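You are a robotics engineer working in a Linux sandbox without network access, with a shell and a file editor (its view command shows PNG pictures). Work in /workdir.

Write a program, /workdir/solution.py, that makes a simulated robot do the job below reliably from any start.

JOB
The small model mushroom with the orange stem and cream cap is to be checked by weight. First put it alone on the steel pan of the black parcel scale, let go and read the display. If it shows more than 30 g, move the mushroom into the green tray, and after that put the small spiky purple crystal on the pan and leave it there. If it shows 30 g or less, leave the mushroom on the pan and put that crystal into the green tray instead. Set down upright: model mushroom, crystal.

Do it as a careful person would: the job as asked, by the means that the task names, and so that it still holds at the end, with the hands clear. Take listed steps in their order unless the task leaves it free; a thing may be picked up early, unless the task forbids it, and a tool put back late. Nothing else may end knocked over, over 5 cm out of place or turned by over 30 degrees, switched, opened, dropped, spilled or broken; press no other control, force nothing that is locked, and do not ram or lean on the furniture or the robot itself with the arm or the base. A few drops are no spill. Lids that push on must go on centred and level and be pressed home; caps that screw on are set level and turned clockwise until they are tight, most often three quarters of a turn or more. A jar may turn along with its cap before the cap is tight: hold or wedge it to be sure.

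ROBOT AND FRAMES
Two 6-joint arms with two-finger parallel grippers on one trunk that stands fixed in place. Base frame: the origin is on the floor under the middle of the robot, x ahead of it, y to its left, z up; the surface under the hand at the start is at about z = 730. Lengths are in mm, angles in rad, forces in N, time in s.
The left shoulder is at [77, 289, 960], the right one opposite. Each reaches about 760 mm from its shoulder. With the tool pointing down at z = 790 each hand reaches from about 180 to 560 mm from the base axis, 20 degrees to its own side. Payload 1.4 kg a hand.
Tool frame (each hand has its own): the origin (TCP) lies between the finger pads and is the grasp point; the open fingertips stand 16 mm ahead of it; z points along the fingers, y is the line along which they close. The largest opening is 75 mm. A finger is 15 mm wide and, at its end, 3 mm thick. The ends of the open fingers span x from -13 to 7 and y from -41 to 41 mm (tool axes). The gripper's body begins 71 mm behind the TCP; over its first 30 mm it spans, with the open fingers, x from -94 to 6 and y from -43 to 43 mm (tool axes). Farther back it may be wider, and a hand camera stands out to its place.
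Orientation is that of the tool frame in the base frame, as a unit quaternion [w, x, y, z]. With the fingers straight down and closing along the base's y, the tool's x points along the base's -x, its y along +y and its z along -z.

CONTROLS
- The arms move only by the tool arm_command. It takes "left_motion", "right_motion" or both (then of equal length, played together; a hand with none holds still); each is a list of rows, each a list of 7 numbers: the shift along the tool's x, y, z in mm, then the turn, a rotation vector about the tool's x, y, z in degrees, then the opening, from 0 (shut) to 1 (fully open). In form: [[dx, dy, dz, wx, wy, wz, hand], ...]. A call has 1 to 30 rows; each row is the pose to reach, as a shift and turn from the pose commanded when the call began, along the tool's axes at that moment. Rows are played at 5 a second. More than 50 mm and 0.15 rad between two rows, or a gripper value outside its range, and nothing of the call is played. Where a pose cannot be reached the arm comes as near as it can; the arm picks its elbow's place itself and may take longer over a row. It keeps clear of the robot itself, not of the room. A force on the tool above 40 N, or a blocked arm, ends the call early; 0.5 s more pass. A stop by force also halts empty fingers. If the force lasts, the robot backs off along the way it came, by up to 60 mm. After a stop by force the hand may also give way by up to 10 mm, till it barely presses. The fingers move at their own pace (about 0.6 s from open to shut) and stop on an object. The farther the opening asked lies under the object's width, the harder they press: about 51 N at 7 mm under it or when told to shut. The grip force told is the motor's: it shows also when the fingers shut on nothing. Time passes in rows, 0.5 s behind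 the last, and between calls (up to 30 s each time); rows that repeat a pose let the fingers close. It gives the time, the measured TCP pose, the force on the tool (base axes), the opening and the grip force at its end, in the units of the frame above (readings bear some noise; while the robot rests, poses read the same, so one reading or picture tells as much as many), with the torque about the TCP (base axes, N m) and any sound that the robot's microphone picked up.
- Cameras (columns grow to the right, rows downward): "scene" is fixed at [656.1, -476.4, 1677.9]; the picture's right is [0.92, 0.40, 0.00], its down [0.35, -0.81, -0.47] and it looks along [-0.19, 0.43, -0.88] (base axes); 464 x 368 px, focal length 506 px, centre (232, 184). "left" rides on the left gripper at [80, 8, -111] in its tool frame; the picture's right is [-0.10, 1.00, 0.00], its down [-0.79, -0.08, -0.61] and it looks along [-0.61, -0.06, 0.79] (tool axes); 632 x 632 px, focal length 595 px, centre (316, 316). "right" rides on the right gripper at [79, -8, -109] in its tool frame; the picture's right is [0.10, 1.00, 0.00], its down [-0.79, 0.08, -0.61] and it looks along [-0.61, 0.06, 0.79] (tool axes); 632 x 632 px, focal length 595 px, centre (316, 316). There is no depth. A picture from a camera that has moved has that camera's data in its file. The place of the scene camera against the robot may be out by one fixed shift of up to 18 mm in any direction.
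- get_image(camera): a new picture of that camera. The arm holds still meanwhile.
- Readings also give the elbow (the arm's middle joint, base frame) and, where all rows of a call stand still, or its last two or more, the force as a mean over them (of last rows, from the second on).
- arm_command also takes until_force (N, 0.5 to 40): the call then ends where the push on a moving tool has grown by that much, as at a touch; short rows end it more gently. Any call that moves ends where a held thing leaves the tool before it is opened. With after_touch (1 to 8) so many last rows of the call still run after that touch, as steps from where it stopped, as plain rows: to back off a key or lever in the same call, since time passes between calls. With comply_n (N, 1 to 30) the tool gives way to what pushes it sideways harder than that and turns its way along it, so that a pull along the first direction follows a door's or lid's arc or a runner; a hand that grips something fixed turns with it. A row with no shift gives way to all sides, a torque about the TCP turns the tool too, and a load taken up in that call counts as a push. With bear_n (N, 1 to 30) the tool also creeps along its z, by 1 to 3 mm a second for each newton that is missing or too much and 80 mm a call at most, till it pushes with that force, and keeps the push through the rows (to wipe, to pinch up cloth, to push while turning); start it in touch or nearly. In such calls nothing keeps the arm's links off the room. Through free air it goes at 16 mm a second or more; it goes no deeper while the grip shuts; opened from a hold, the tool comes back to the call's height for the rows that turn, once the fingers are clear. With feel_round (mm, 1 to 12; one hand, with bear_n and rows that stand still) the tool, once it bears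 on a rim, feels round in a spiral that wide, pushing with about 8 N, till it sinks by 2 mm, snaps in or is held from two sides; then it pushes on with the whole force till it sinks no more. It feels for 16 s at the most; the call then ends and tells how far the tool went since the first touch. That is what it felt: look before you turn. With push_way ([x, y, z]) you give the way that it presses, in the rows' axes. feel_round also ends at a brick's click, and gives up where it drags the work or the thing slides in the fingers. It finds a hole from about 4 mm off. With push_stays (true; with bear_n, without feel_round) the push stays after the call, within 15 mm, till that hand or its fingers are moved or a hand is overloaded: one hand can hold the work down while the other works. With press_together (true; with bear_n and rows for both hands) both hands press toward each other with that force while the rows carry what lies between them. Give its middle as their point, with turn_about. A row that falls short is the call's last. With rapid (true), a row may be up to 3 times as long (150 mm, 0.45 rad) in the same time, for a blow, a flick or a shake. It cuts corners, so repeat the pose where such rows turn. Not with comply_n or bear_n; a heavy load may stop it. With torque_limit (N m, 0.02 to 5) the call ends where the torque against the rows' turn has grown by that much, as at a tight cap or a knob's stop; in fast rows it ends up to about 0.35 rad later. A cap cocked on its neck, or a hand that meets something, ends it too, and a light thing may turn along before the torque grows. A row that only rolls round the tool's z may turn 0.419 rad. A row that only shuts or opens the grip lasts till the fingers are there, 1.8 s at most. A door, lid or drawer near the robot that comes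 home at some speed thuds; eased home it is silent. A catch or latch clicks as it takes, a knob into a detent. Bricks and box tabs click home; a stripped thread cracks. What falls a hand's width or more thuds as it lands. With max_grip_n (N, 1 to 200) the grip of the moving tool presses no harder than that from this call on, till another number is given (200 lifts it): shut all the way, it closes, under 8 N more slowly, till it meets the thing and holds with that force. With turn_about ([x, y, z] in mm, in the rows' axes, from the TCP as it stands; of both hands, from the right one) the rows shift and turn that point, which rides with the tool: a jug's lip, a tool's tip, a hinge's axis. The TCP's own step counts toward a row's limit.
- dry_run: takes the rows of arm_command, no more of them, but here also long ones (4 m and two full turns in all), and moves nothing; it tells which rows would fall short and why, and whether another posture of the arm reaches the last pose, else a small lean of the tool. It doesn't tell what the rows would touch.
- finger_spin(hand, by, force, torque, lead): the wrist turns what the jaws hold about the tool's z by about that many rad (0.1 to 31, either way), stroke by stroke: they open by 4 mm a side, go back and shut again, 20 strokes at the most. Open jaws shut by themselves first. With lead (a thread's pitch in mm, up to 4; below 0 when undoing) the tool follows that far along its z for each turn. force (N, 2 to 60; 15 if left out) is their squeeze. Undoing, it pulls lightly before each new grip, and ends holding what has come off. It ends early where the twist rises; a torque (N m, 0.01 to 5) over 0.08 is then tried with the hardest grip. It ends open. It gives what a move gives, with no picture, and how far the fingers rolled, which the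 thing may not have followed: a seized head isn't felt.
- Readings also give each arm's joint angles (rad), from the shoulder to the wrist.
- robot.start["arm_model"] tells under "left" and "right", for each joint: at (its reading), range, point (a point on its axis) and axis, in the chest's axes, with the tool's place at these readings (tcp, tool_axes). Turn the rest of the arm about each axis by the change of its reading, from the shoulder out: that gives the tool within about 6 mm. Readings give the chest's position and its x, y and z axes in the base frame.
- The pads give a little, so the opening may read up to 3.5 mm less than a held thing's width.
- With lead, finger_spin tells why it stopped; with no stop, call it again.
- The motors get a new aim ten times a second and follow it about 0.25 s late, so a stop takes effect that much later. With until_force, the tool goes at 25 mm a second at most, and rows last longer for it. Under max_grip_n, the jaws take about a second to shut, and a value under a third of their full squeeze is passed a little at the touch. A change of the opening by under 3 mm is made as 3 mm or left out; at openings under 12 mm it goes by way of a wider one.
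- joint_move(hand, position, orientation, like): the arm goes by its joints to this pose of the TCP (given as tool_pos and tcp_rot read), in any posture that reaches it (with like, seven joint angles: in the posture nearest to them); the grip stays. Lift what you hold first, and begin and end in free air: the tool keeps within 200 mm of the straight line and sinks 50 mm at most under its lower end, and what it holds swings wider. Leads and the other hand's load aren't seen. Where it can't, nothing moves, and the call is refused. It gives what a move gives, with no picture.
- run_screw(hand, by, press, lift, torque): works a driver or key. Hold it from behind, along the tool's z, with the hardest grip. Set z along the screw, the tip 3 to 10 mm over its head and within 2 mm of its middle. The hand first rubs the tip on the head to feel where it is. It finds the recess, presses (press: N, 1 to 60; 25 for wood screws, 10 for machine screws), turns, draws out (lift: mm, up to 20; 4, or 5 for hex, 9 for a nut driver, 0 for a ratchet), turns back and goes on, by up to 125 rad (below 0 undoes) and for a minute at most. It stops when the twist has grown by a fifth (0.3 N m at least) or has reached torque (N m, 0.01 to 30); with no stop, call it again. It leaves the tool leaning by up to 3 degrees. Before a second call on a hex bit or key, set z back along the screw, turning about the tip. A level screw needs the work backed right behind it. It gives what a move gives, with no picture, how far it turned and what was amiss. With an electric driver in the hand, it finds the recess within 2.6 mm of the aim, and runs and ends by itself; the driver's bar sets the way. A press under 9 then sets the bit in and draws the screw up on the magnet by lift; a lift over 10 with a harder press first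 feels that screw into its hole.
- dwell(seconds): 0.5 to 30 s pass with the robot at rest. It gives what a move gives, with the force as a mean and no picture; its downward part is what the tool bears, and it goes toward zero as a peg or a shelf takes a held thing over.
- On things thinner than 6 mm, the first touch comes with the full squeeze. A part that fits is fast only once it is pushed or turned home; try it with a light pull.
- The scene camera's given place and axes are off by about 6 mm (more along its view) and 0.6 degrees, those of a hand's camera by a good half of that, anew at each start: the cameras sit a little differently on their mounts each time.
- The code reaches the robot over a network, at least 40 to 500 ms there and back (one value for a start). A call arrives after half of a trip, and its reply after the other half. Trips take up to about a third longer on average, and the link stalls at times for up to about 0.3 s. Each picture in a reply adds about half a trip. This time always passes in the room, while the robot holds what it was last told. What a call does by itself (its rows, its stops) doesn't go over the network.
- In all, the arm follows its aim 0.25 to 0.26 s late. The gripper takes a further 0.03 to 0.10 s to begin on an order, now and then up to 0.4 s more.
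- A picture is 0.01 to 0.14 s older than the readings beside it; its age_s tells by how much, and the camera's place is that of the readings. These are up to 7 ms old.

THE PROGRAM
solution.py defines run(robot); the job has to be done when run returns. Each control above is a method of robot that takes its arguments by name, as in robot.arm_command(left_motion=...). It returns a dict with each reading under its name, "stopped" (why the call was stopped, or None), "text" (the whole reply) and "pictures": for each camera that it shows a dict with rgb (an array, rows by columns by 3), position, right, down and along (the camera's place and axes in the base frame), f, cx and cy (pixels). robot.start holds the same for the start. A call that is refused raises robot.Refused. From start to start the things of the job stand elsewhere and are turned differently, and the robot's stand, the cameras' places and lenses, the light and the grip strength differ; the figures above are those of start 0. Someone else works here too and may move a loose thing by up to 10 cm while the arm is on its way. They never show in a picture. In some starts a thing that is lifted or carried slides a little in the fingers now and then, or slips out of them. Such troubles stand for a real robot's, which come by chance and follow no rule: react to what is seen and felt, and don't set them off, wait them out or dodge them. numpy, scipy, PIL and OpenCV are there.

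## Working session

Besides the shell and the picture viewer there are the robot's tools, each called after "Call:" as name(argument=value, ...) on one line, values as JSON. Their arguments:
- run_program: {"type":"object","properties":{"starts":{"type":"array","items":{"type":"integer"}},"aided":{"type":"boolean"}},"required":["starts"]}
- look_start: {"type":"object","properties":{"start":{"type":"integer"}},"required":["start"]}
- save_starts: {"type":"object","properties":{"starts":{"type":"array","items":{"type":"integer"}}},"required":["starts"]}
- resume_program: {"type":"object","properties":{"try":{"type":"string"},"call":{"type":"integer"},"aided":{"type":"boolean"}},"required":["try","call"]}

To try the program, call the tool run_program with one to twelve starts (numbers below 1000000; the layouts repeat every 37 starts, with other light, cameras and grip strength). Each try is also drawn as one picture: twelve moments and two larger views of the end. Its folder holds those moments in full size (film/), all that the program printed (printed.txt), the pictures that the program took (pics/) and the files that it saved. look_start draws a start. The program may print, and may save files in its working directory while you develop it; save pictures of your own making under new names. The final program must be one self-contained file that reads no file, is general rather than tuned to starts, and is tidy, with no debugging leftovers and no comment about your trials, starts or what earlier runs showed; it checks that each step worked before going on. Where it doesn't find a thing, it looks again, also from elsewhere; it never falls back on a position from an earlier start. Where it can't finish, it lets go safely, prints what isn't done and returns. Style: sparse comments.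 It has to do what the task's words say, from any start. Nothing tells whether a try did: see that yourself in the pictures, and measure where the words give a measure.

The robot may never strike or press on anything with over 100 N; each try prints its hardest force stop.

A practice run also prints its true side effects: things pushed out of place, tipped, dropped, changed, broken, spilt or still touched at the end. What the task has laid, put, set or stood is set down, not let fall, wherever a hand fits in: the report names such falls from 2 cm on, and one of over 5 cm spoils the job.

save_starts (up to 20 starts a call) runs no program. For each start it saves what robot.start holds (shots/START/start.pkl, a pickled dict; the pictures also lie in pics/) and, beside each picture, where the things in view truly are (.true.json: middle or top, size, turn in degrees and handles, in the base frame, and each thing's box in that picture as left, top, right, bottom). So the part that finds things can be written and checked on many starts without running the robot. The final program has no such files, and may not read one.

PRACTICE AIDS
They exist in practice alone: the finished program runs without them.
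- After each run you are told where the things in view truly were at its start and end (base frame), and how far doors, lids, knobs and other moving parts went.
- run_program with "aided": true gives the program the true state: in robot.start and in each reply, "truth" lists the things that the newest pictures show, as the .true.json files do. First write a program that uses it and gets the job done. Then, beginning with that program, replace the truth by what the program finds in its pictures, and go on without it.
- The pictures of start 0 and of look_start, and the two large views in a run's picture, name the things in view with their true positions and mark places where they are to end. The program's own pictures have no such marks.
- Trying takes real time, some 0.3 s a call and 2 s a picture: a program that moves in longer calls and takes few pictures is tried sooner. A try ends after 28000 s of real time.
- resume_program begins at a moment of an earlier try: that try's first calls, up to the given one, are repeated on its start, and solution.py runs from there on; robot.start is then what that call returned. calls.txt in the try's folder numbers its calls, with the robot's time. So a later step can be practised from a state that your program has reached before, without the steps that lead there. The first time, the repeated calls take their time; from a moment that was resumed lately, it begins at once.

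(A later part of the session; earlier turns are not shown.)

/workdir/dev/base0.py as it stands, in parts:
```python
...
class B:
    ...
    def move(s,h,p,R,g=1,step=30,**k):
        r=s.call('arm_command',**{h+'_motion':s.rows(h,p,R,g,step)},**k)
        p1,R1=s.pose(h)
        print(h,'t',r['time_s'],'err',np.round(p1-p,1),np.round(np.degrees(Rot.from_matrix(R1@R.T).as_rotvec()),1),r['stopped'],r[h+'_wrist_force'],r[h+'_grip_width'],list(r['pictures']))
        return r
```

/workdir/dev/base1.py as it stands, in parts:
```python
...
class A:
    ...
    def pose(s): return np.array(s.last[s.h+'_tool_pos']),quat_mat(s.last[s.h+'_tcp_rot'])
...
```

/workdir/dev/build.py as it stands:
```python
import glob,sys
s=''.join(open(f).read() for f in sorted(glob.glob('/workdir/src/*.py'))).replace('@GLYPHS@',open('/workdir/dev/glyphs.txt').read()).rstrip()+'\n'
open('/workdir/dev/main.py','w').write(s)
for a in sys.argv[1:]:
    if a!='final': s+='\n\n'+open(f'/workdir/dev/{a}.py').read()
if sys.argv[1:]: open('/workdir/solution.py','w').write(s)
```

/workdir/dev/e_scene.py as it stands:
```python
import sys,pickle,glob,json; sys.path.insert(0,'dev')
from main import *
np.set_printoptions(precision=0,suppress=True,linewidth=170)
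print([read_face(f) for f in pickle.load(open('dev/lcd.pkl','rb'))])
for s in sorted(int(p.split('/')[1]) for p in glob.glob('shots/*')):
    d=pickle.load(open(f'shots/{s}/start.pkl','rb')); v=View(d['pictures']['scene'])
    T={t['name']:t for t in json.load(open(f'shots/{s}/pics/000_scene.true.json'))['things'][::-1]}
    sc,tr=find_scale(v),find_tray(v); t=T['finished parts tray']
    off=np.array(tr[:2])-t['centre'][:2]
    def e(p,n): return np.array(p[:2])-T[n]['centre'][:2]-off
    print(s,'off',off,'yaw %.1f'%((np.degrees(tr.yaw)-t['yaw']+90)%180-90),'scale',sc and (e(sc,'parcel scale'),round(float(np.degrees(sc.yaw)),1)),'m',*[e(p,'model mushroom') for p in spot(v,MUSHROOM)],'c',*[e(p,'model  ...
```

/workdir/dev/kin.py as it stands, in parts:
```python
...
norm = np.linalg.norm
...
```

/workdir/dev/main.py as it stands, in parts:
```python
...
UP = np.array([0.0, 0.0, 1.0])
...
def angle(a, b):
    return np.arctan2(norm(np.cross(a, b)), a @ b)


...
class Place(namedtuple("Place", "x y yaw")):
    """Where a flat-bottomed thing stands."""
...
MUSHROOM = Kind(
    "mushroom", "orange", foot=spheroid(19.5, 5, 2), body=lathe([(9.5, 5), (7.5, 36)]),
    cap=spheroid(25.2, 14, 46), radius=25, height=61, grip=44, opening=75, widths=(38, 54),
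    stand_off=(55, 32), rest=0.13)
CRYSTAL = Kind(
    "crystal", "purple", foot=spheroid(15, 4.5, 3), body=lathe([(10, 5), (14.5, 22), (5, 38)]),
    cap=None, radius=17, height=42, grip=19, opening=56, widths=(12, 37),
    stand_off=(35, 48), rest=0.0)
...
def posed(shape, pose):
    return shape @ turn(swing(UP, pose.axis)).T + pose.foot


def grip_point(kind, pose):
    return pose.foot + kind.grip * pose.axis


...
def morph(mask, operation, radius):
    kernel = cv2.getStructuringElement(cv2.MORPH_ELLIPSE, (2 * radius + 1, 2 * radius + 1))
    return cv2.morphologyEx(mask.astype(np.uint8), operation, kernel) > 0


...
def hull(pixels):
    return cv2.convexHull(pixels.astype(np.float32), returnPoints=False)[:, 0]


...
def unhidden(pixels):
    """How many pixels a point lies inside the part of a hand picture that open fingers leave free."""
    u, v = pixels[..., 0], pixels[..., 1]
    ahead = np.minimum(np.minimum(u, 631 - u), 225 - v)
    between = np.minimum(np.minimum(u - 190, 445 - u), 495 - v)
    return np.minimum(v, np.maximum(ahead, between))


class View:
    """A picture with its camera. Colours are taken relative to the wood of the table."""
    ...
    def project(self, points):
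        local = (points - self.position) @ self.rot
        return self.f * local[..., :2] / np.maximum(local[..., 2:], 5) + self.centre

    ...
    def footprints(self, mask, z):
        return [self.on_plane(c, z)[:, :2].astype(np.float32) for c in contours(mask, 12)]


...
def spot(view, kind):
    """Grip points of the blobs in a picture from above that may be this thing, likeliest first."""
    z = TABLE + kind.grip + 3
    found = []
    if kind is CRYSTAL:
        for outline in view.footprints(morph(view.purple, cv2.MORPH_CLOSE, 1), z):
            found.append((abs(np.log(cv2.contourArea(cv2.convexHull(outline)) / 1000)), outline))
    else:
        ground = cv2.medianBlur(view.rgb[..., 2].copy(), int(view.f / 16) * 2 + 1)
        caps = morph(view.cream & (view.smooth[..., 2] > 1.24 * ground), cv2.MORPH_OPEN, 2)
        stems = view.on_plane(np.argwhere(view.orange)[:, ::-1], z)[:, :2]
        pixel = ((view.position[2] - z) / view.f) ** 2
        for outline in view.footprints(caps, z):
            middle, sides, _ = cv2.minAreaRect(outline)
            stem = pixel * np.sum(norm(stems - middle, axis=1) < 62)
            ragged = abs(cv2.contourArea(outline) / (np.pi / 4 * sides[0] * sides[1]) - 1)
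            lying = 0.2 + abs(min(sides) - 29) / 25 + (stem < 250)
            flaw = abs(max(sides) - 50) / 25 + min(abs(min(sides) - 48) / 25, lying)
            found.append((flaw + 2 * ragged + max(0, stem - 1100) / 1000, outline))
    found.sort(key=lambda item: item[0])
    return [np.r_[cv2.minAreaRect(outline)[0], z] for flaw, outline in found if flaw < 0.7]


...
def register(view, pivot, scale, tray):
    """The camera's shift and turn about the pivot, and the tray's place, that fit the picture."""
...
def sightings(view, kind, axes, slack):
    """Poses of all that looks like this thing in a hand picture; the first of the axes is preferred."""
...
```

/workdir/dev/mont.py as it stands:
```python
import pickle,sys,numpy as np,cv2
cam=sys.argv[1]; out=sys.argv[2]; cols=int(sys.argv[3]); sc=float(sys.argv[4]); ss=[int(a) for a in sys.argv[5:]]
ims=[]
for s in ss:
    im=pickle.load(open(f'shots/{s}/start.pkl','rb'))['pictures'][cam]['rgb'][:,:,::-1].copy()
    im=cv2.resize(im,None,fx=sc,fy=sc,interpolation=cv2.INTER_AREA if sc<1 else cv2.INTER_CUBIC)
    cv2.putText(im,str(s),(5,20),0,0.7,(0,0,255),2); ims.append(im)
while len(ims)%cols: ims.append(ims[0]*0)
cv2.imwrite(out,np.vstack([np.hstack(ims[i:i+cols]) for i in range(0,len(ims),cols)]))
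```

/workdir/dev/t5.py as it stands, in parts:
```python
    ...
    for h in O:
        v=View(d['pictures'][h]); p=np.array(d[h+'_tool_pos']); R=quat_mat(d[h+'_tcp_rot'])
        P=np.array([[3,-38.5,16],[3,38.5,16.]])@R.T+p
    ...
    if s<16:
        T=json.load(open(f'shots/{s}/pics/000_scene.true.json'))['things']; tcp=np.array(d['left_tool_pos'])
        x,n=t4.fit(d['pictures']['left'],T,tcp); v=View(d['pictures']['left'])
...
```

```bash
cd /workdir && python3 dev/build.py && python3 dev/e_scene.py; python3 dev/mont.py scene view/m1.png 4 1 1 2 4 8 18 20 21 22 37 41 43 45
```

```text
[0, 0, 0, 0, 0, 0, 0, 0, 36, 13, 69, 77, 101, 181, 203, 325, 195, 171, 163, 157, 154, 151, 150, 148, 146, 142, 154, 205, 261, 284, 318]
0 off [2. 6.] yaw -0.5 scale (array([-1., -3.]), 0.0) m [-2. -1.] c [ 0. -7.]
1 off [9. 7.] yaw 1.1 scale None m [ 2. -4.] c [ 0. -2.]
2 off [ 1. 13.] yaw 0.8 scale None m [ 5. -3.] c [ 4. -5.]
3 off [5. 5.] yaw 0.3 scale (array([-3., -3.]), -0.5) m [-1. -3.] c [-8. -6.]
4 off [-2. -4.] yaw -0.7 scale None m [-2. -7.] c [-4.  1.]
5 off [-22.  -7.] yaw 0.3 scale (array([-0., -2.]), -0.1) m [ 6. -1.] [266. 215.] c [-1. -3.]
6 off [ 20. -15.] yaw 0.4 scale (array([-3., -3.]), 0.2) m [-3. -6.] [ -68. -130.] c [-2. -5.]
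7 off [ 9. 11.] yaw -0.3 scale (array([-2., -1.]), -0.6) m [-1. -1.] c [-3. -4.]
8 off [-2.  5.] yaw 0.1 scale None m [ 5. -0.] c [4. 5.]
9 off [-11. -13.] yaw -0.6 scale (array([-1., -1.]), -0.5) m [-1. -1.] c [-4. -6.]
10 off [1. 9.] yaw 0.2 scale (array([-3., -3.]), -0.2) m [-1. -1.] c [-0. -9.]
11 off [-5.  9.] yaw 0.7 scale (array([-1., -4.]), 0.1) m [ 6. -2.] [262. 188.] c [-1. -6.]
12 off [ 3. -1.] yaw 0.5 scale (array([-2., -3.]), 0.0) m [ 1. -3.] [ 29. -86.] c [-4. -7.]
13 off [-7. -7.] yaw 0.5 scale (array([-2., -3.]), 0.5) m [ 2. -3.] c [-1. -5.]
14 off [-9.  1.] yaw 0.8 scale (array([ 0., -6.]), 0.7) m [ 3. -1.] c [ 2. -8.]
15 off [2. 5.] yaw 0.1 scale (array([-2., -1.]), -0.2) m [-2. -2.] c [-3. -6.]
16 off [13. -1.] yaw 0.3 scale (array([-4., -2.]), 0.1) m [-2. -4.] c [-8. -5.]
17 off [ 6. 13.] yaw 0.9 scale (array([-2., -6.]), 0.8) m [ 3. -2.] c [-3. -8.]
18 off [13. -5.] yaw -0.2 scale None m [-2. -4.] [  -4. -134.] c [-7.  0.]
19 off [10. -2.] yaw 0.5 scale (array([-3., -3.]), 0.8) m [ 0. -5.] c [-2. -7.]
20 off [9. 7.] yaw -0.5 scale None m [-6. -2.] c
21 off [13.  2.] yaw -0.0 scale (array([-2., -1.]), -0.7) m [-3. -5.] c
22 off [12. 11.] yaw 0.9 scale None m [ 2. -1.] [-46. -88.] c [ 1. -7.]
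23 off [14. -4.] yaw 0.0 scale (array([-0., -4.]), 0.0) m [ 1. -1.] c [ 0. -5.]
24 off [15.  9.] yaw -0.2 scale (array([-5., -4.]), 0.4) m [-0. -8.] c [-4. -8.]
25 off [4. 8.] yaw 1.0 scale (array([-6., -4.]), 0.3) m [ -1. -10.] c [-10.  -9.]
26 off [-3.  7.] yaw 0.4 scale (array([-1., -4.]), 0.3) m [ 2. -4.] c [ 3. -8.]
37 off [-10.   9.] yaw -0.2 scale None m [ 0. -3.] c
38 off [-6. 13.] yaw 0.5 scale (array([ 1., -3.]), 0.4) m [ 1. -0.] c [-2. -6.]
39 off [-6.  9.] yaw 0.6 scale (array([-1., -5.]), 0.3) m [ 2. -5.] c [-3. -8.]
40 off [ 9. 14.] yaw 0.5 scale (array([-1., -3.]), -0.0) m [ 0. -3.] c [-2. -5.]
41 off [ 6. -3.] yaw -0.8 scale None m [-1.  0.] c
42 off [  9. -15.] yaw 0.0 scale None m [ 1. -5.] c [-3. -5.]
43 off [-15.   4.] yaw 0.4 scale None m [264. 188.] [3. 0.] [576. 199.] c [-2. -2.]
44 off [ 9. -2.] yaw 0.5 scale (array([ 0., -2.]), 0.7) m [ 3. -1.] c [ 7. -1.]
45 off [4. 5.] yaw 0.7 scale None m c [-3. -3.]
46 off [-15.   2.] yaw -0.5 scale (array([ 1., -1.]), -0.0) m [0. 2.] c [ 3. -4.]
47 off [8. 1.] yaw -0.2 scale None m [-2. -5.] c [ 2. -2.]
48 off [-16.  -5.] yaw -0.4 scale (array([0., 1.]), -0.3) m [-0.  3.] c
49 off [-0. -3.] yaw 0.7 scale (array([-1.,  3.]), -0.1) m [-4.  1.] c [2. 9.]
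```

View /workdir/view/m1.png

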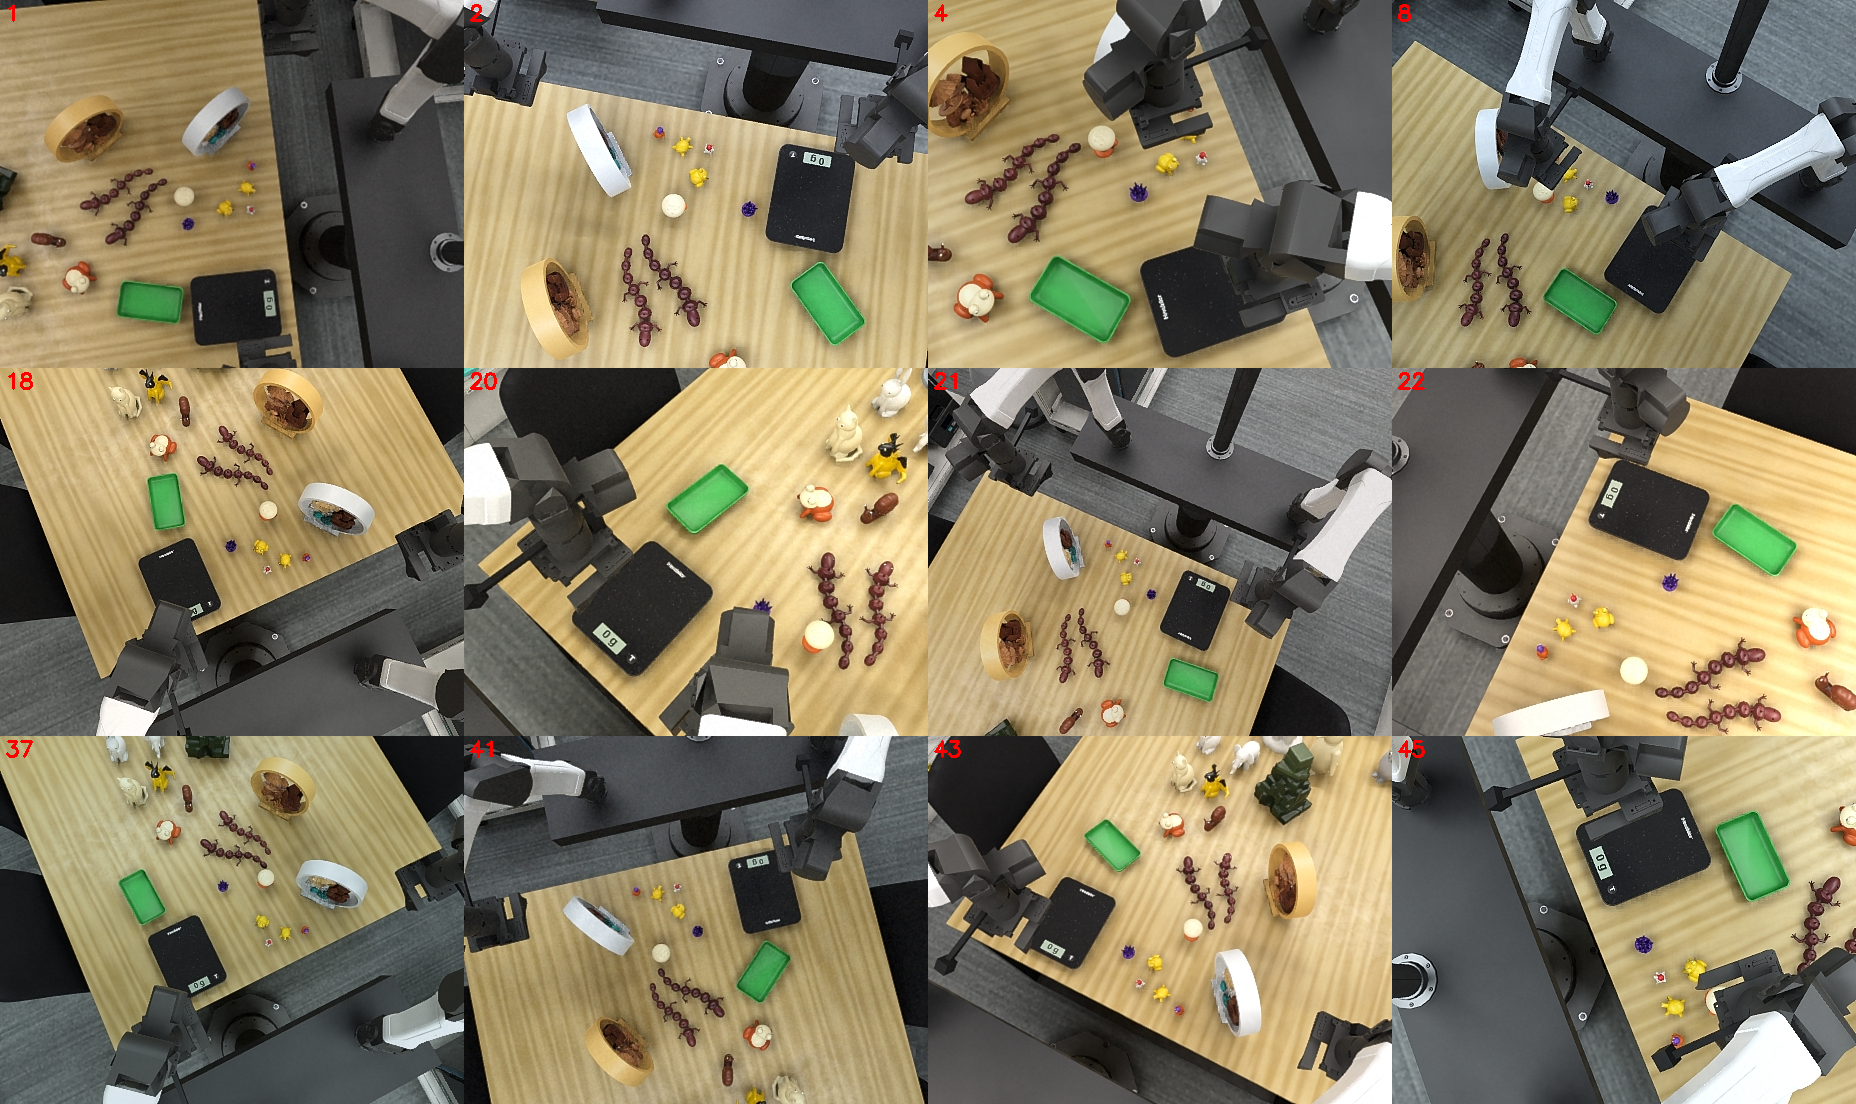

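```bash
cd /workdir && cat > dev/e2.py <<'E'
import sys,pickle,glob,json; sys.path.insert(0,'dev')
from main import *
np.set_printoptions(precision=0,suppress=True,linewidth=170)
for s in sorted(int(p.split('/')[1]) for p in glob.glob('shots/*')):
    d=pickle.load(open(f'shots/{s}/start.pkl','rb')); v=View(d['pictures']['scene'])
    T={t['name']:t for t in json.load(open(f'shots/{s}/pics/000_scene.true.json'))['things'][::-1]}
    o=[]
    for outline in v.footprints(morph(v.purple, cv2.MORPH_CLOSE, 1), 752):
        c=outline.mean(0); o.append((int(cv2.contourArea(cv2.convexHull(outline))), int(norm(c-T['model crystal']['centre'][:2])) if 'model crystal' in T else -1))
    print(s,int(v.f),v.position,o)
E
python3 dev/e2.py; python3 - <<'E'
import pickle,numpy as np
np.set_printoptions(precision=0,suppress=True,linewidth=170)
L=pickle.load(open('/workdir/runs/005_start12/log.pkl','rb'))
for i,e in enumerate(L):
    if e['kind']=='img': print(i,e['h'],np.array(e['pic']['position']),[t['name'] for t in e['truth']][:20] if i<3 else '')
print([t for t in L[0]['r']['truth'] if t['name'] in('model mushroom','model crystal','finished parts tray')])
L=pickle.load(open('/workdir/runs/004_start6/log.pkl','rb'))
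print(len(L),[ (i,list(e.get('pictures',{}).keys())) for i,e in enumerate(L) if e.get('pictures')])
E
```

```text
0 505 [ 656. -476. 1678.] [(711, 3), (97, 284)]
1 377 [ 449.  -86. 1742.] [(500, 8)]
2 463 [ 604. -126. 1756.] [(617, 9), (65, 252)]
3 454 [ 156. -268. 1683.] [(616, 3), (51, 196)]
4 492 [ 518.  173. 1626.] [(665, 5)]
5 436 [ 192. -188. 1722.] [(590, 24)]
6 505 [ 633. -136. 1758.] [(613, 28), (81, 210)]
7 505 [ 339. -244. 1746.] [(616, 9), (72, 189)]
8 505 [ 577.  121. 1974.] [(616, 10)]
9 505 [ 397. -401. 1710.] [(666, 23), (68, 202)]
10 505 [ 483. -507. 1698.] [(738, 0), (96, 229)]
11 426 [ 184. -185. 1738.] [(622, 6)]
12 505 [ 248. -370. 1692.] [(695, 7), (84, 231)]
13 505 [ 470. -227. 1713.] [(633, 15), (74, 256)]
14 505 [ 508. -358. 1725.] [(625, 9), (85, 249)]
15 505 [ 404. -458. 1680.] [(737, 2), (83, 265)]
16 443 [ 162. -126. 1684.] [(648, 6)]
17 505 [ 304. -396. 1676.] [(671, 5), (84, 241)]
18 343 [ 362.  -83. 1718.] [(551, 7)]
19 505 [ 389. -262. 1716.] [(630, 12), (69, 217)]
20 505 [ 280. -131. 1628.] [(361, 8)]
21 300 [ 502.   31. 1754.] [(411, 10)]
22 505 [ 576. -261. 1726.] [(615, 13), (74, 270)]
23 505 [ 454. -270. 1742.] [(611, 18), (68, 257)]
24 505 [ 439. -204. 1727.] [(694, 10), (91, 233)]
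25 436 [ 158. -148. 1716.] [(611, 6)]
26 459 [ 688. -290. 1722.] [(694, 1), (83, 252)]
37 321 [ 344.  -56. 1712.] [(467, 15)]
38 505 [ 429. -343. 1710.] [(653, 10), (71, 226)]
39 505 [ 292. -345. 1714.] [(744, 9)]
40 488 [ 429. -210. 1741.] [(604, 11), (66, 188)]
41 352 [ 499. -136. 1744.] [(459, 5)]
42 505 [ 350. -269. 1718.] [(699, 21), (73, 254)]
43 394 [ 232. -222. 1730.] [(548, 17)]
44 379 [ 616.  -16. 1735.] [(534, 16)]
45 486 [ 274. -125. 1652.] [(655, 2), (67, 181)]
46 496 [ 652. -324. 1724.] [(674, 12), (95, 188)]
47 416 [ 625.  -59. 1728.] [(563, 10)]
48 378 [ 359.  -44. 1773.] [(495, 15)]
49 392 [ 528.  240. 1625.] [(545, 5)]
4 left [ 240.   97. 1060.] 
6 left [236.  97. 985.] 
8 left [308. 131. 957.] 
10 left [ 338.  281. 1048.] 
12 left [ 429.  240. 1038.] 
14 left [373. 131. 930.] 
16 left [426. 196. 890.] 
18 left [482. 179. 863.] 
20 left [484. 178. 835.] 
22 left [350.  44. 851.] 
26 right [ 236. -375. 1106.] 
29 right [ 224. -118. 1070.] 
31 right [ 227. -124. 1051.] 
33 right [ 270. -121.  945.] 
35 right [312. -43. 898.] 
37 right [314. -39. 860.] 
40 right [ 408.  -86. 1046.] 
42 right [ 403. -100.  903.] 
43 scene [ 248. -370. 1692.] 
[{'name': 'model mushroom', 'centre': [453.0, -237.0, 761.0], 'size': [51.0, 50.0, 61.0], 'yaw': -15.0, 'tilt': 0, 'foot_top_z': [730.0, 791.0]}, {'name': 'finished parts tray', 'centre': [647.0, 122.0, 740.0], 'size': [160.0, 90.0, 20.0], 'yaw': -166.0, 'tilt': 0, 'foot_top_z': [730.0, 750.0]}, {'name': 'model crystal', 'centre': [428.0, -61.0, 751.0], 'size': [34.0, 31.0, 42.0], 'yaw': -142.0, 'tilt': 0, 'foot_top_z': [730.0, 772.0]}]
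96 [(0, ['scene', 'right', 'left']), (4, ['right']), (8, ['right']), (9, ['left']), (11, ['right']), (12, ['left']), (14, ['right']), (15, ['left']), (18, ['right']), (19, ['left']), (21, ['left']), (23, ['left']), (25, ['left']), (27, ['left']), (29, ['left']), (31, ['left']), (32, ['right']), (34, ['right']), (35, ['left']), (37, ['right']), (38, ['left']), (39, ['scene']), (44, ['left']), (47, ['left']), (48, ['right']), (50, ['left']), (51, ['right']), (53, ['left']), (54, ['right']), (56, ['left']), (58, ['left']), (62, ['left']), (65, ['left']), (66, ['right']), (68, ['left']), (69, ['right']), (71, ['left']), (72, ['right']), (74, ['left']), (76, ['left']), (80, ['left']), (83, ['left']), (84, ['right']), (86, ['left']), (87, ['right']), (89, ['left']), (90, ['right']), (92, ['left']), (94, ['left'])]
```

```bash
cd /workdir && sed -i 's|found.append((abs(np.log(cv2.contourArea(cv2.convexHull(outline)) / 1000)), outline))|found.append((0.7 * abs(np.log(cv2.contourArea(cv2.convexHull(outline)) / 620)), outline))|' src/2_view.py && python3 dev/build.py && cat > dev/e3.py <<'E'
import sys,pickle,glob,json,time; sys.path.insert(0,'dev')
from main import *
np.set_printoptions(precision=1,suppress=True,linewidth=170)
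def draw(im,v,shape,col):
    p=v.project(shape); p=p[hull(p)]; cv2.polylines(im,[np.round(p*8).astype(np.int32)],True,col,1,cv2.LINE_AA,3)
def crop(im,v,kind,pose):
    c=v.project(pose.foot+pose.axis*kind.height/2); r=v.f/norm(pose.foot-v.position)*50
    M=np.float32([[110/r,0,110-c[0]*110/r],[0,110/r,110-c[1]*110/r]]); o=cv2.warpAffine(v.rgb,M,(220,220),flags=cv2.INTER_CUBIC)
    for sh in (kind.foot,kind.cap):
        if sh is not None:
            p=v.project(posed(sh,pose)); p=p[hull(p)]@M[:,:2].T+M[:,2]; cv2.polylines(o,[np.round(p*8).astype(np.int32)],True,(0,255,255),1,cv2.LINE_AA,3)
    return o
if __name__=='__main__':
  crops=[]
  for s in (2,7,12,15):
    L=pickle.load(open(f'runs/005_start{s}/log.pkl','rb'))
    T={t['name']:t for t in L[0]['r']['truth']}
    sc=Place(*T['parcel scale']['centre'][:2],0.); tr=Place(*T['finished parts tray']['centre'][:2],np.radians(T['finished parts tray']['yaw']))
    wood={}; reg={}
    for i,e in enumerate(L):
        if e['kind']!='img' or e['h']=='scene': continue
        h=e['h']; T.update({t['name']:t for t in e['truth']})
        t0=time.time(); v=View(e['pic'],wood.get(h)); wood[h]=v.reference; tcp=np.array(e['r'][h+'_tool_pos'])
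        p0,R0=v.position,v.rot
        r=register(v,tcp,sc,tr); t1=time.time()
        if r: reg[h]=r
        elif h in reg: v.position=tcp+reg[h][1]@(p0-tcp)+reg[h][0]; v.rot=reg[h][1]@R0
        else: v.position,v.rot=p0,R0
        o=[]
        for k,n in ((MUSHROOM,'model mushroom'),(CRYSTAL,'model crystal')):
            for p in sightings(v,k,[UP],0.05):
                o.append((k.name[0],p.foot-[*T[n]['centre'][:2],730],round(np.degrees(angle(p.axis,UP)),1),int(norm(p.foot-v.position)))); crops.append(crop(None,v,k,p))
        print(s,i,h[0],r and (r[0],np.degrees(Rotation.from_matrix(r[1]).as_rotvec()),r[2] and np.array(r[2])-tr),*['%s%s %s d%s'%x for x in o],'%.1f %.1f'%(t1-t0,time.time()-t1))
  crops=crops[:40]
  while len(crops)%8: crops.append(crops[0]*0)
  cv2.imwrite('view/a.png',np.vstack([np.hstack(crops[i:i+8]) for i in range(0,len(crops),8)])[...,::-1])
E
python3 dev/e3.py | sed 's/array//g'
```

```text
2 4 l (([ 1.1,  3.4, -2.2]), ([ 3. , -0.2,  1.4]), ([2. , 2.3, 0. ])) c[  8.9  -7.5 -20.8] 0.9 d437 0.5 0.1
2 6 l (([-1.4,  4.8, -0.5]), ([ 2.5, -0.2,  2.4]), ([3.2, 2.5, 0. ])) c[-8.9  3.8  7.1] 1.1 d348 0.4 0.1
2 8 l (([ 0.3,  2.6, -1.8]), ([2.8, 0.1, 1.8]), None) c[-7.4  6.4  8.4] 2.3 d302 0.4 0.1
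2 10 l (([ 1.1,  3.9, -0.5]), ([2.7, 0.3, 1.3]), None) m[-0.9  3.7  6.2] 1.4 d586 c[-9.  21.7 22.6] 1.4 d432 0.3 0.2
2 12 l (([ 0.5,  7.9, -4. ]), ([2. , 0.1, 1.7]), ([ 0.7, -0.1, -0. ])) m[-0.2  4.3  9.4] 0.9 d536 c[-3.4 26.1 30.2] 1.1 d380 0.5 0.2
2 14 l (([-0.9,  7.7, -1. ]), ([0.9, 0.8, 1.9]), ([ 3.1,  1.3, -0. ])) 0.4 0.0
2 16 l None m[436.1  16.7 -13.2] 2.2 d682 0.4 0.1
2 18 l None 0.4 0.0
2 20 l None 0.5 0.0
2 22 l None c[-7.3  8.1  9.1] 1.6 d174 0.3 0.2
2 25 r None m[ -7.9 -13.1  -2.4] 3.7 d500 m[ 390.2 -231.6  -61. ] 0.8 d811 c[-26.  -36.6  19.6] 1.2 d524 0.2 0.3
2 28 r None m[ 0.6 -6.   3. ] 2.9 d462 m[ -78.8 -152.2 -169.4] 2.1 d604 c[-24.9 -11.4  28.6] 1.0 d407 c[  93.7 -466.6 -452.9] 0.8 d957 0.1 0.4
2 30 r (([ 2. , -1.9,  1.2]), ([1.2, 1. , 0. ]), None) 0.4 0.0
2 32 r (([ 1.2, -1.4,  2.1]), ([0.7, 1.1, 0.8]), ([ 0.6,  0.7, -0. ])) c[-13.9  -7.4  16.4] 2.7 d269 0.4 0.1
2 34 r (([ 5. , -2.9, -1.3]), ([0.6, 0.9, 1.5]), ([-0.8,  0.8,  0. ])) 0.5 0.0
2 36 r (([ 0.1, -3.4,  0.2]), ([0. , 0.5, 0.8]), ([ 0.2, -2. ,  0. ])) 0.5 0.0
2 39 r None m[ 4.3 -4.   3. ] 1.1 d223 m[ 205.2 -204.8   74.5] 1.7 d435 0.1 0.3
7 4 l (([ 3.6, 12.3,  3.8]), ([ 1.8,  5.4, -1. ]), None) c[-3.6  5.4 10.5] 1.0 d389 0.4 0.1
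7 6 l (([ 0.5, 13.7, -3.7]), ([ 2.5,  4.7, -1.1]), ([2.2, 1. , 0. ])) 0.4 0.0
7 8 l (([-0.9, 12.2, -0.8]), ([ 2. ,  4.9, -1.4]), None) 0.3 0.0
7 10 l (([-2.2,  9.6, -1.5]), ([-0.2,  4.5, -1.2]), None) m[-5.4 23.2 18.1] 0.8 d595 c[  15.8 -151.8 -133.3] 0.9 d685 0.5 0.2
7 12 l (([-1.9, 11. , -1.7]), ([ 1.1,  4.1, -1. ]), None) m[1.5 7.6 6.4] 2.5 d556 c[ 9.5 37.1 37.1] 0.2 d397 0.4 0.2
7 14 l (([-1.4, 14.5, -5.7]), ([ 2.1,  5.3, -1.6]), ([3.2, 2.6, 0. ])) 0.4 0.0
7 16 l None m[246.1 201.8   6.5] 4.0 d449 m[386.   51.7 -22.8] 2.5 d650 0.5 0.3
7 18 l None 0.5 0.0
7 20 l None 0.5 0.1
7 22 l (([-3.3, 16.7, -6.9]), ([ 3.1,  2. , -0.5]), None) m[-207.3 -232.  -149.5] 1.5 d724 c[-0.1 14.7 28.3] 0.8 d328 c[ -97.7 -829.6 -486.6] 0.4 d1286 0.3 0.3
7 24 l None m[-9.   4.7 14.7] 1.6 d361 c[-10.   -0.1   9.3] 3.7 d183 0.1 0.2
7 28 r None m[ 198.8 -193.3   39. ] 1.3 d586 m[ 8.3 -2.7 -4.5] 1.2 d501 m[ 87.4  55.3 131.2] 3.5 d489 c[  62.    90.9 -114.2] 0.8 d658 0.1 0.4
7 31 r None m[-6.8 -9.5 -5.6] 2.3 d461 m[-175.4 -101.5 -103.9] 0.6 d501 m[ -62.6 -331.  -132. ] 0.5 d679 c[-6.5 -6.9 20.5] 0.7 d349 c[  88.7 -435.8 -488.8] 0.6 d943 0.1 0.5
7 33 r (([-0.3, -1.5,  5.8]), ([-0.7, -1. ,  2.8]), None) c[-9.1 -4.6 24.1] 1.0 d331 0.3 0.1
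7 35 r (([-1.8, -2.9,  6.9]), ([-1.8, -1.2,  2.8]), None) 0.4 0.0
7 37 r (([-0.9, -3.7,  1.8]), ([-2.4, -1.9,  1.9]), ([-0.1,  0.4, -0. ])) 0.4 0.0
7 39 r (([-1.4, -5.2,  2.6]), ([-2.4, -1.9,  1.9]), ([-0.9, -0.6, -0. ])) 0.5 0.0
7 42 r None m[-10.1  14.3  31. ] 3.4 d185 0.1 0.1
12 4 l (([ -1.4, -10.3,   1.2]), ([ 0. , -4.1, -0.7]), ([1.7, 0.4, 0. ])) c[-18.7  14.6  31.2] 0.9 d368 0.5 0.1
12 6 l (([-0.7, -8.7,  5.8]), ([-0.3, -3.8, -0.4]), ([1.5, 0.1, 0. ])) c[-18.9  15.1  24.7] 1.4 d320 0.5 0.1
12 8 l (([ 2.6, -4.5,  7.4]), ([-0.8, -2.2, -1.5]), None) c[-13.5  21.   26.4] 0.9 d286 0.4 0.1
12 10 l (([ 1.1, -3.1,  4.3]), ([-0.2, -3.4, -1.1]), None) m[  2.4 -14.7  -3.8] 1.2 d632 c[-8.2 29.6 28.7] 1.5 d433 0.3 0.2
12 12 l (([2.9, 1.5, 1.3]), ([-1.5, -3.6, -1. ]), ([ 1.2, -0.3,  0. ])) m[-4.4 11.6 16.6] 2.0 d551 c[-0.1 23.7 25.8] 1.7 d396 0.4 0.2
12 14 l None 0.3 0.0
12 16 l None m[398.9 110.2   0.7] 2.4 d556 0.5 0.1
12 18 l None 0.5 0.0
12 20 l None m[431.7  71.4  -9.6] 0.7 d539 0.6 0.1
12 22 l None 0.1 0.1
12 26 r None m[-5.7  9.6  2.6] 4.3 d453 c[-2.   2.8 15.6] 1.0 d515 0.1 0.2
12 29 r None m[-16.4   2.4  -2.5] 5.2 d419 m[ -36.3 -236.3  -55.5] 1.7 d565 m[-120.5  -72.4  -97.3] 1.2 d489 m[ 231.9 -758.8 -551.7] 0.5 d1333 c[-8.1 -0.7  5.2] 1.0 d392 c[   6.7 -415.5 -458.1] 0.2 d900 0.1 0.6
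12 31 r (([ 0.9, -0.5,  3.3]), ([-0.9, -2.5,  2.1]), None) c[-7.  -1.7  9.7] 1.5 d374 0.4 0.1
12 33 r (([-0.6, -1. ,  5.8]), ([-1.8, -2.3,  1.6]), None) c[-3.9 -1.7  5.8] 0.9 d271 0.4 0.1
12 35 r (([-0.3, -1.9,  2.8]), ([-1.8, -2.6,  0.7]), ([-0.5,  0.4,  0. ])) 0.5 0.0
12 37 r (([-5.6, -0.5,  3.7]), ([-2.5, -3.4, -0.7]), ([ 1.4, -2.3,  0. ])) 0.5 0.0
12 40 r None m[-0.1 -4.4  5.4] 1.7 d350 m[-185.3 -165.3 -219.9] 1.5 d635 0.1 0.2
12 42 r None m[-4.8 -1.5  4.7] 1.7 d261 0.1 0.1
15 4 l (([ 2. ,  1.9, 11.1]), ([ 0.7,  1.1, -2.4]), ([ 1.5, -0.7,  0. ])) 0.4 0.0
15 6 l (([-3.3,  3.3,  7.9]), ([ 1.5,  0.6, -1.8]), ([3.2, 0.6, 0. ])) c[-15.8  10.3  17.6] 2.5 d343 0.4 0.1
15 8 l (([-2.1,  2.6,  9. ]), ([ 1.3,  0.4, -2.2]), None) c[-8.2  8.1 10.3] 0.6 d311 0.3 0.1
15 10 l (([2.6, 2.4, 6.5]), ([-0.2,  0.5, -2.5]), None) m[  7.2 -26.2 -12.8] 2.4 d639 c[-10.5  30.6  31.4] 0.3 d422 0.4 0.2
15 12 l (([-3.4,  6.7,  7. ]), ([ 1.8,  0.6, -2. ]), ([ 1.9, -0.6,  0. ])) 0.5 0.0
15 14 l None 0.4 0.0
15 16 l None m[ 325.9 -105.2   56.8] 0.5 d556 0.4 0.1
15 18 l None 0.3 0.0
15 20 l (([-2.5,  6.8,  2.3]), ([ 2.1, -2.2, -1. ]), None) m[ 10.7 -33.3 -15.7] 1.5 d368 c[-8.6 11.7 10.5] 3.1 d165 0.6 0.2
15 23 r None m[-11.3   7.7  -1.8] 3.2 d448 m[192.6 128.8  99.1] 4.2 d552 m[ 456.1 -180.5  -83.8] 1.5 d827 c[-28.2  -2.    9.5] 1.0 d525 0.3 0.4
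15 26 r None m[-15.6  18.6  -3.3] 5.1 d434 c[-26.   14.2   2.3] 1.3 d427 0.3 0.2
15 28 r (([1.7, 2.5, 0.9]), ([-0.5, -2.4, -2.4]), None) c[  74.2   33.1 -112.7] 0.6 d545 0.4 0.1
15 30 r (([-0.7,  3.6,  5.8]), ([-0.4, -1.1, -2.4]), None) c[-4.9 -1.8  4.5] 1.4 d296 0.4 0.1
15 32 r (([-0.9, -4.2,  7. ]), ([ 1.2, -0.1, -1.8]), ([ 1.1, -1.9, -0. ])) 0.4 0.0
15 34 r (([-0. , -2.7,  5.9]), ([ 1.2, -0.2, -1.8]), ([ 0.6, -1.6, -0. ])) 0.5 0.0
15 37 r None m[-130.3  -88.1 -100. ] 2.3 d492 m[ 965.4 -526.4 -465.2] 1.6 d1446 c[-239.8 -469.7 -401.6] 0.4 d854 0.1 0.3
15 39 r None 0.1 0.0
```

View /workdir/view/a.png

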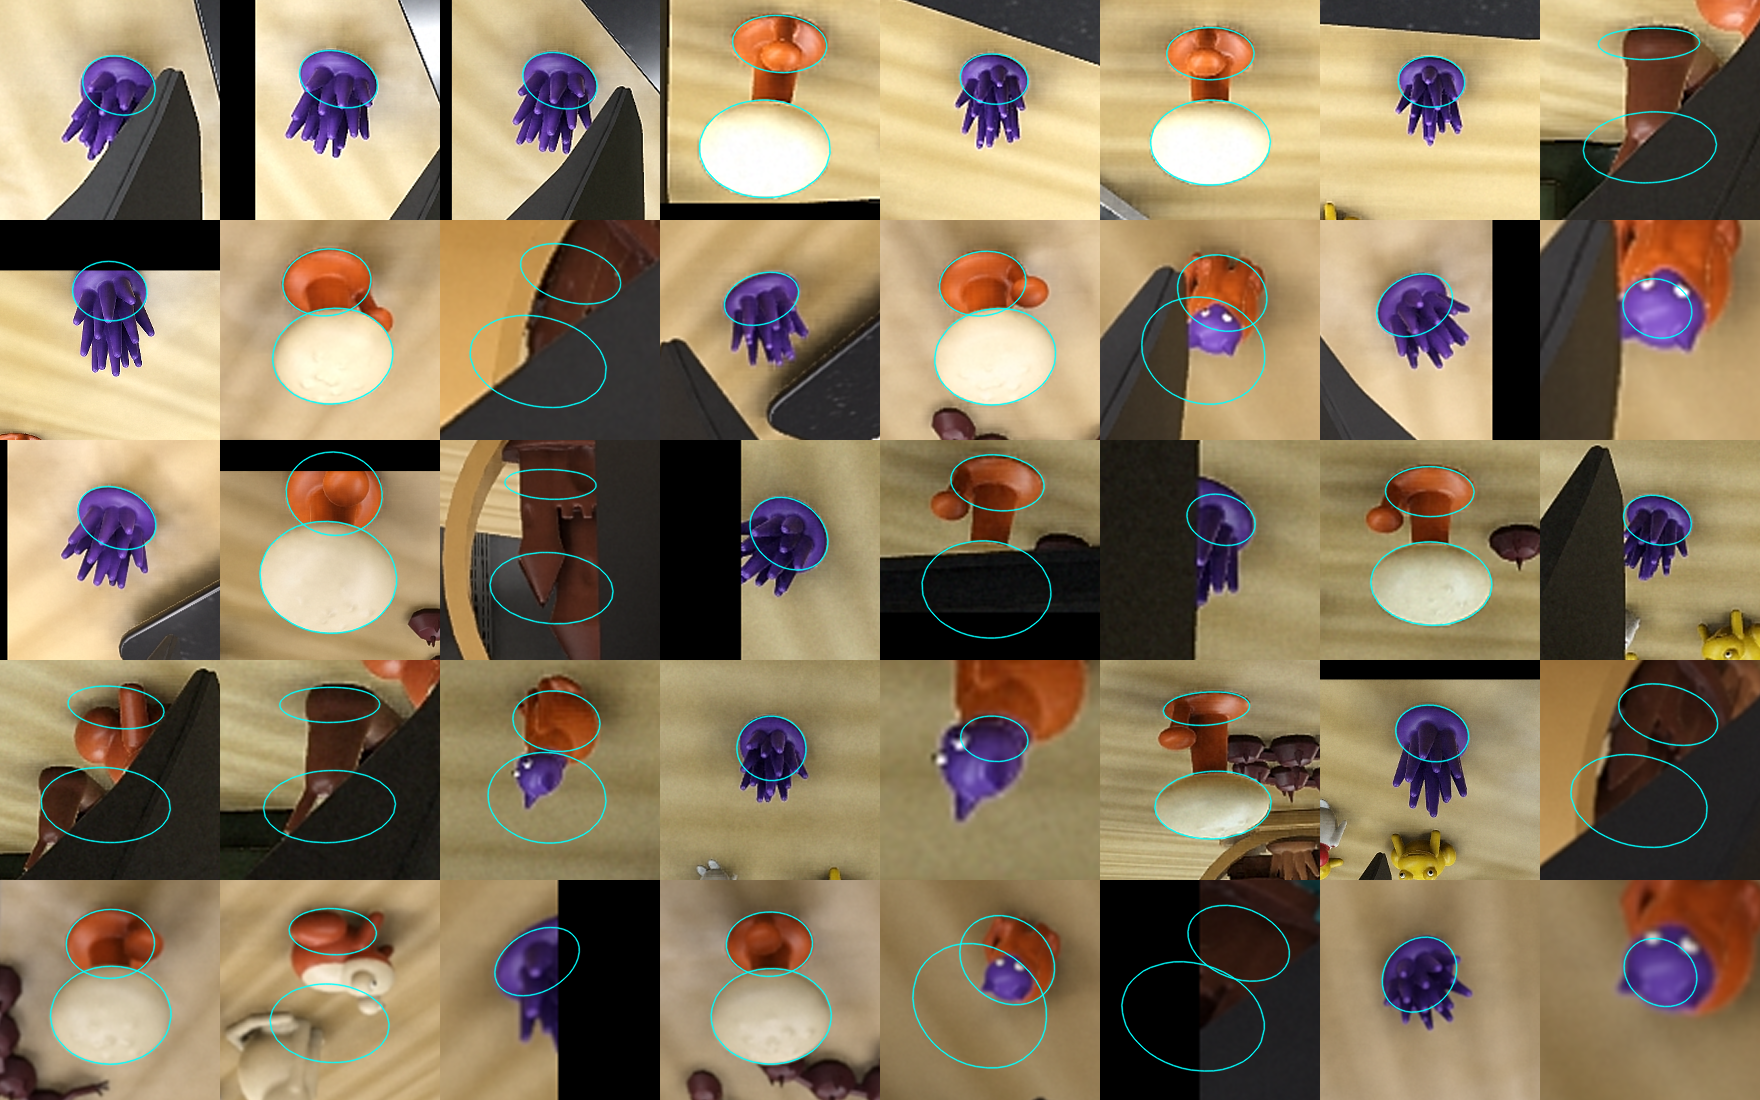

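```bash
cd /workdir && cat > dev/e4.py <<'E'
import sys,pickle,glob,json,time; sys.path.insert(0,'dev')
from main import *
from e3 import crop
np.set_printoptions(precision=1,suppress=True,linewidth=170)
L=pickle.load(open('runs/004_start6/log.pkl','rb'))
T={t['name']:t for t in L[0]['truth']}
wood={}; crops=[]; last=L[0]
for i,e in enumerate(L):
    if 'left_tool_pos' in e: last=e
    T.update({t['name']:t for t in e.get('truth') or []})
    for h,pic in (e.get('pictures') or {}).items():
        if h=='scene': continue
        v=View(pic,wood.get(h)); wood[h]=v.reference
        tcp=np.array(last[h+'_tool_pos']); R=Rotation.from_quat(np.roll(last[h+'_tcp_rot'],-1)).as_matrix()
        for k,n in ((MUSHROOM,'model mushroom'),(CRYSTAL,'model crystal')):
            if norm(T[n]['centre']-v.position)>260: continue
            S=[p for p in sightings(v,k,[UP],0.15) if norm(p.foot-T[n]['centre'])<80]
            if not S:
                print(i,h,k.name,'none',unhidden(v.project(np.array(T[n]['centre'])))); continue
            p=S[0]
            print(i,h,k.name,'ctr err',p.foot+p.axis*k.height/2-T[n]['centre'],'axis',np.degrees(p.axis[:2]),'true tilt',T[n]['tilt'],'in tool',(grip_point(k,p)-tcp)@R,'w',last[h+'_grip_width'])
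            c=crop(None,v,k,p); cv2.putText(c,str(i),(3,15),0,0.5,(255,0,0),2); crops.append(c)
while len(crops)%8: crops.append(crops[0]*0)
cv2.imwrite('view/a.png',np.vstack([np.hstack(crops[i:i+8]) for i in range(0,len(crops),8)])[...,::-1])
E
python3 dev/e4.py
```

```text
4 right mushroom ctr err [ 6.5 -4.5 -0.2] axis [2.1 2.9] true tilt 0 in tool [-2.4 -1.2 71.5] w 74.9
4 right crystal none -610.6608312747137
8 right mushroom ctr err [ 6.2 -1.1 -1.8] axis [2.9 2.9] true tilt 0 in tool [ 1.2 -1.5  8.4] w 74.9
8 right crystal none -1868.5803126358146
11 right mushroom ctr err [ 5.9  0.2 -1.5] axis [2.8 2.8] true tilt 0 in tool [ 2.4 -2.4  7. ] w 46.7
11 right crystal none -1929.3270944344972
14 right mushroom ctr err [5.9 1.1 0.2] axis [5.6 3.8] true tilt 3 in tool [ 2.2 -2.   7.3] w 46.7
14 right crystal none -1098.4866373351385
18 right mushroom ctr err [4.6 6.8 2.9] axis [-4.3  8.4] true tilt 6 in tool [ 1.9 -1.6  5.7] w 46.4
18 right crystal none -1349.026592161678
32 right mushroom ctr err [4.5 5.9 1.1] axis [-4.4  5.6] true tilt 5 in tool [ 1.9 -2.7  5.6] w 46.4
32 right crystal none -1704.3704828278949
34 right mushroom ctr err [4.8 5.7 0.3] axis [2.  5.6] true tilt 0 in tool [-30.3  -3.7  -9.3] w 74.9
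34 right crystal none -1073.4910413105115
37 right mushroom ctr err [7.2 4.7 2.8] axis [-0.1  3.6] true tilt 0 in tool [-22.6  -3.8  87.5] w 74.9
37 right crystal none -377.87082202420413
44 left mushroom none -703.2147520604549
44 left crystal ctr err [-8.6  3.1  1.2] axis [-4.2 -1.6] true tilt 0 in tool [14.5 -4.5 43.6] w 74.9
47 left mushroom none -2090.9878518094447
47 left crystal ctr err [-7.1  2.2 -0.5] axis [-2.8 -1.3] true tilt 0 in tool [ 8.3 -4.4 -2.7] w 74.9
50 left mushroom none -2162.2669957871444
50 left crystal ctr err [-6.8  1.9 -0.6] axis [-2.7 -1.5] true tilt 0 in tool [ 7.7 -5.  -2.6] w 29.3
53 left mushroom none -1260.8339580393338
53 left crystal ctr err [-6.9  2.7  0.6] axis [-1.2 -2. ] true tilt 1 in tool [ 8.4 -4.5 -3.3] w 29.3
56 left mushroom none -2161.292350554196
56 left crystal ctr err [-6.3  2.6 -0.8] axis [-3.  -0.7] true tilt 1 in tool [ 7.9 -4.8 -2.7] w 29.3
58 left mushroom none -2172.440944305818
58 left crystal ctr err [-6.4  2.  -0.5] axis [-3.4 -0.9] true tilt 0 in tool [11.5 -7.2  8.4] w 74.9
62 left mushroom none -353.5538211685682
62 left crystal ctr err [-5.4 -1.7 -2.8] axis [-4.4  1.1] true tilt 0 in tool [ 10.7 -12.8  60.3] w 74.9
65 left mushroom none -729.7639057246747
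65 left crystal ctr err [-2.6  0.1 -2.8] axis [-2.7  0.7] true tilt 0 in tool [ 5.1 -5.5  4. ] w 74.9
68 left mushroom none -729.2748374506461
68 left crystal ctr err [-1.6 -0.4 -3.2] axis [-1.9  0.3] true tilt 0 in tool [ 4.9 -3.7  4.5] w 29.3
71 left mushroom none -518.1330132289147
71 left crystal ctr err [-1.8 -0.2 -1.7] axis [-1.7 -0.7] true tilt 2 in tool [ 4.8 -3.5  3.3] w 29.3
74 left mushroom none -708.760651175847
74 left crystal ctr err [-2.1  0.1 -3. ] axis [-2.3  1.2] true tilt 0 in tool [ 4.1 -4.4  4.2] w 29.3
76 left mushroom none -725.0029477435266
76 left crystal ctr err [-2.2  0.3 -2.8] axis [-4.2  0.6] true tilt 0 in tool [ 7.6 -3.9 16.2] w 74.9
80 left mushroom none -1197.0002994015294
80 left crystal ctr err [-5.1 13.5  7.3] axis [-2.7 -2.1] true tilt 0 in tool [12.8  4.8 52.2] w 74.9
83 left mushroom none -3605.874299782181
83 left crystal ctr err [-5.1 10.4  2.6] axis [-1.8 -1.6] true tilt 0 in tool [ 2.1  2.5 -1. ] w 74.9
86 left mushroom none -3685.389143797891
86 left crystal ctr err [-4.9  9.8  2.6] axis [-1.1 -3.6] true tilt 0 in tool [-0.7 -1.7 -2.1] w 30.8
89 left mushroom none -5120.534012735371
89 left crystal ctr err [-4.2 13.2  6.1] axis [-0.5 -3.4] true tilt 2 in tool [ 0.5 -1.6 -5.1] w 30.8
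92 left mushroom none -3960.4538534259564
92 left crystal ctr err [-5.  11.1  3.2] axis [-2.  -3.3] true tilt 1 in tool [-0.3 -1.6 -3.1] w 30.8
94 left mushroom none -3883.4308282059883
94 left crystal ctr err [-4.4  4.8 -1.1] axis [-2.2  2.5] true tilt 0 in tool [-12.2   8.7  29.9] w 74.9
```

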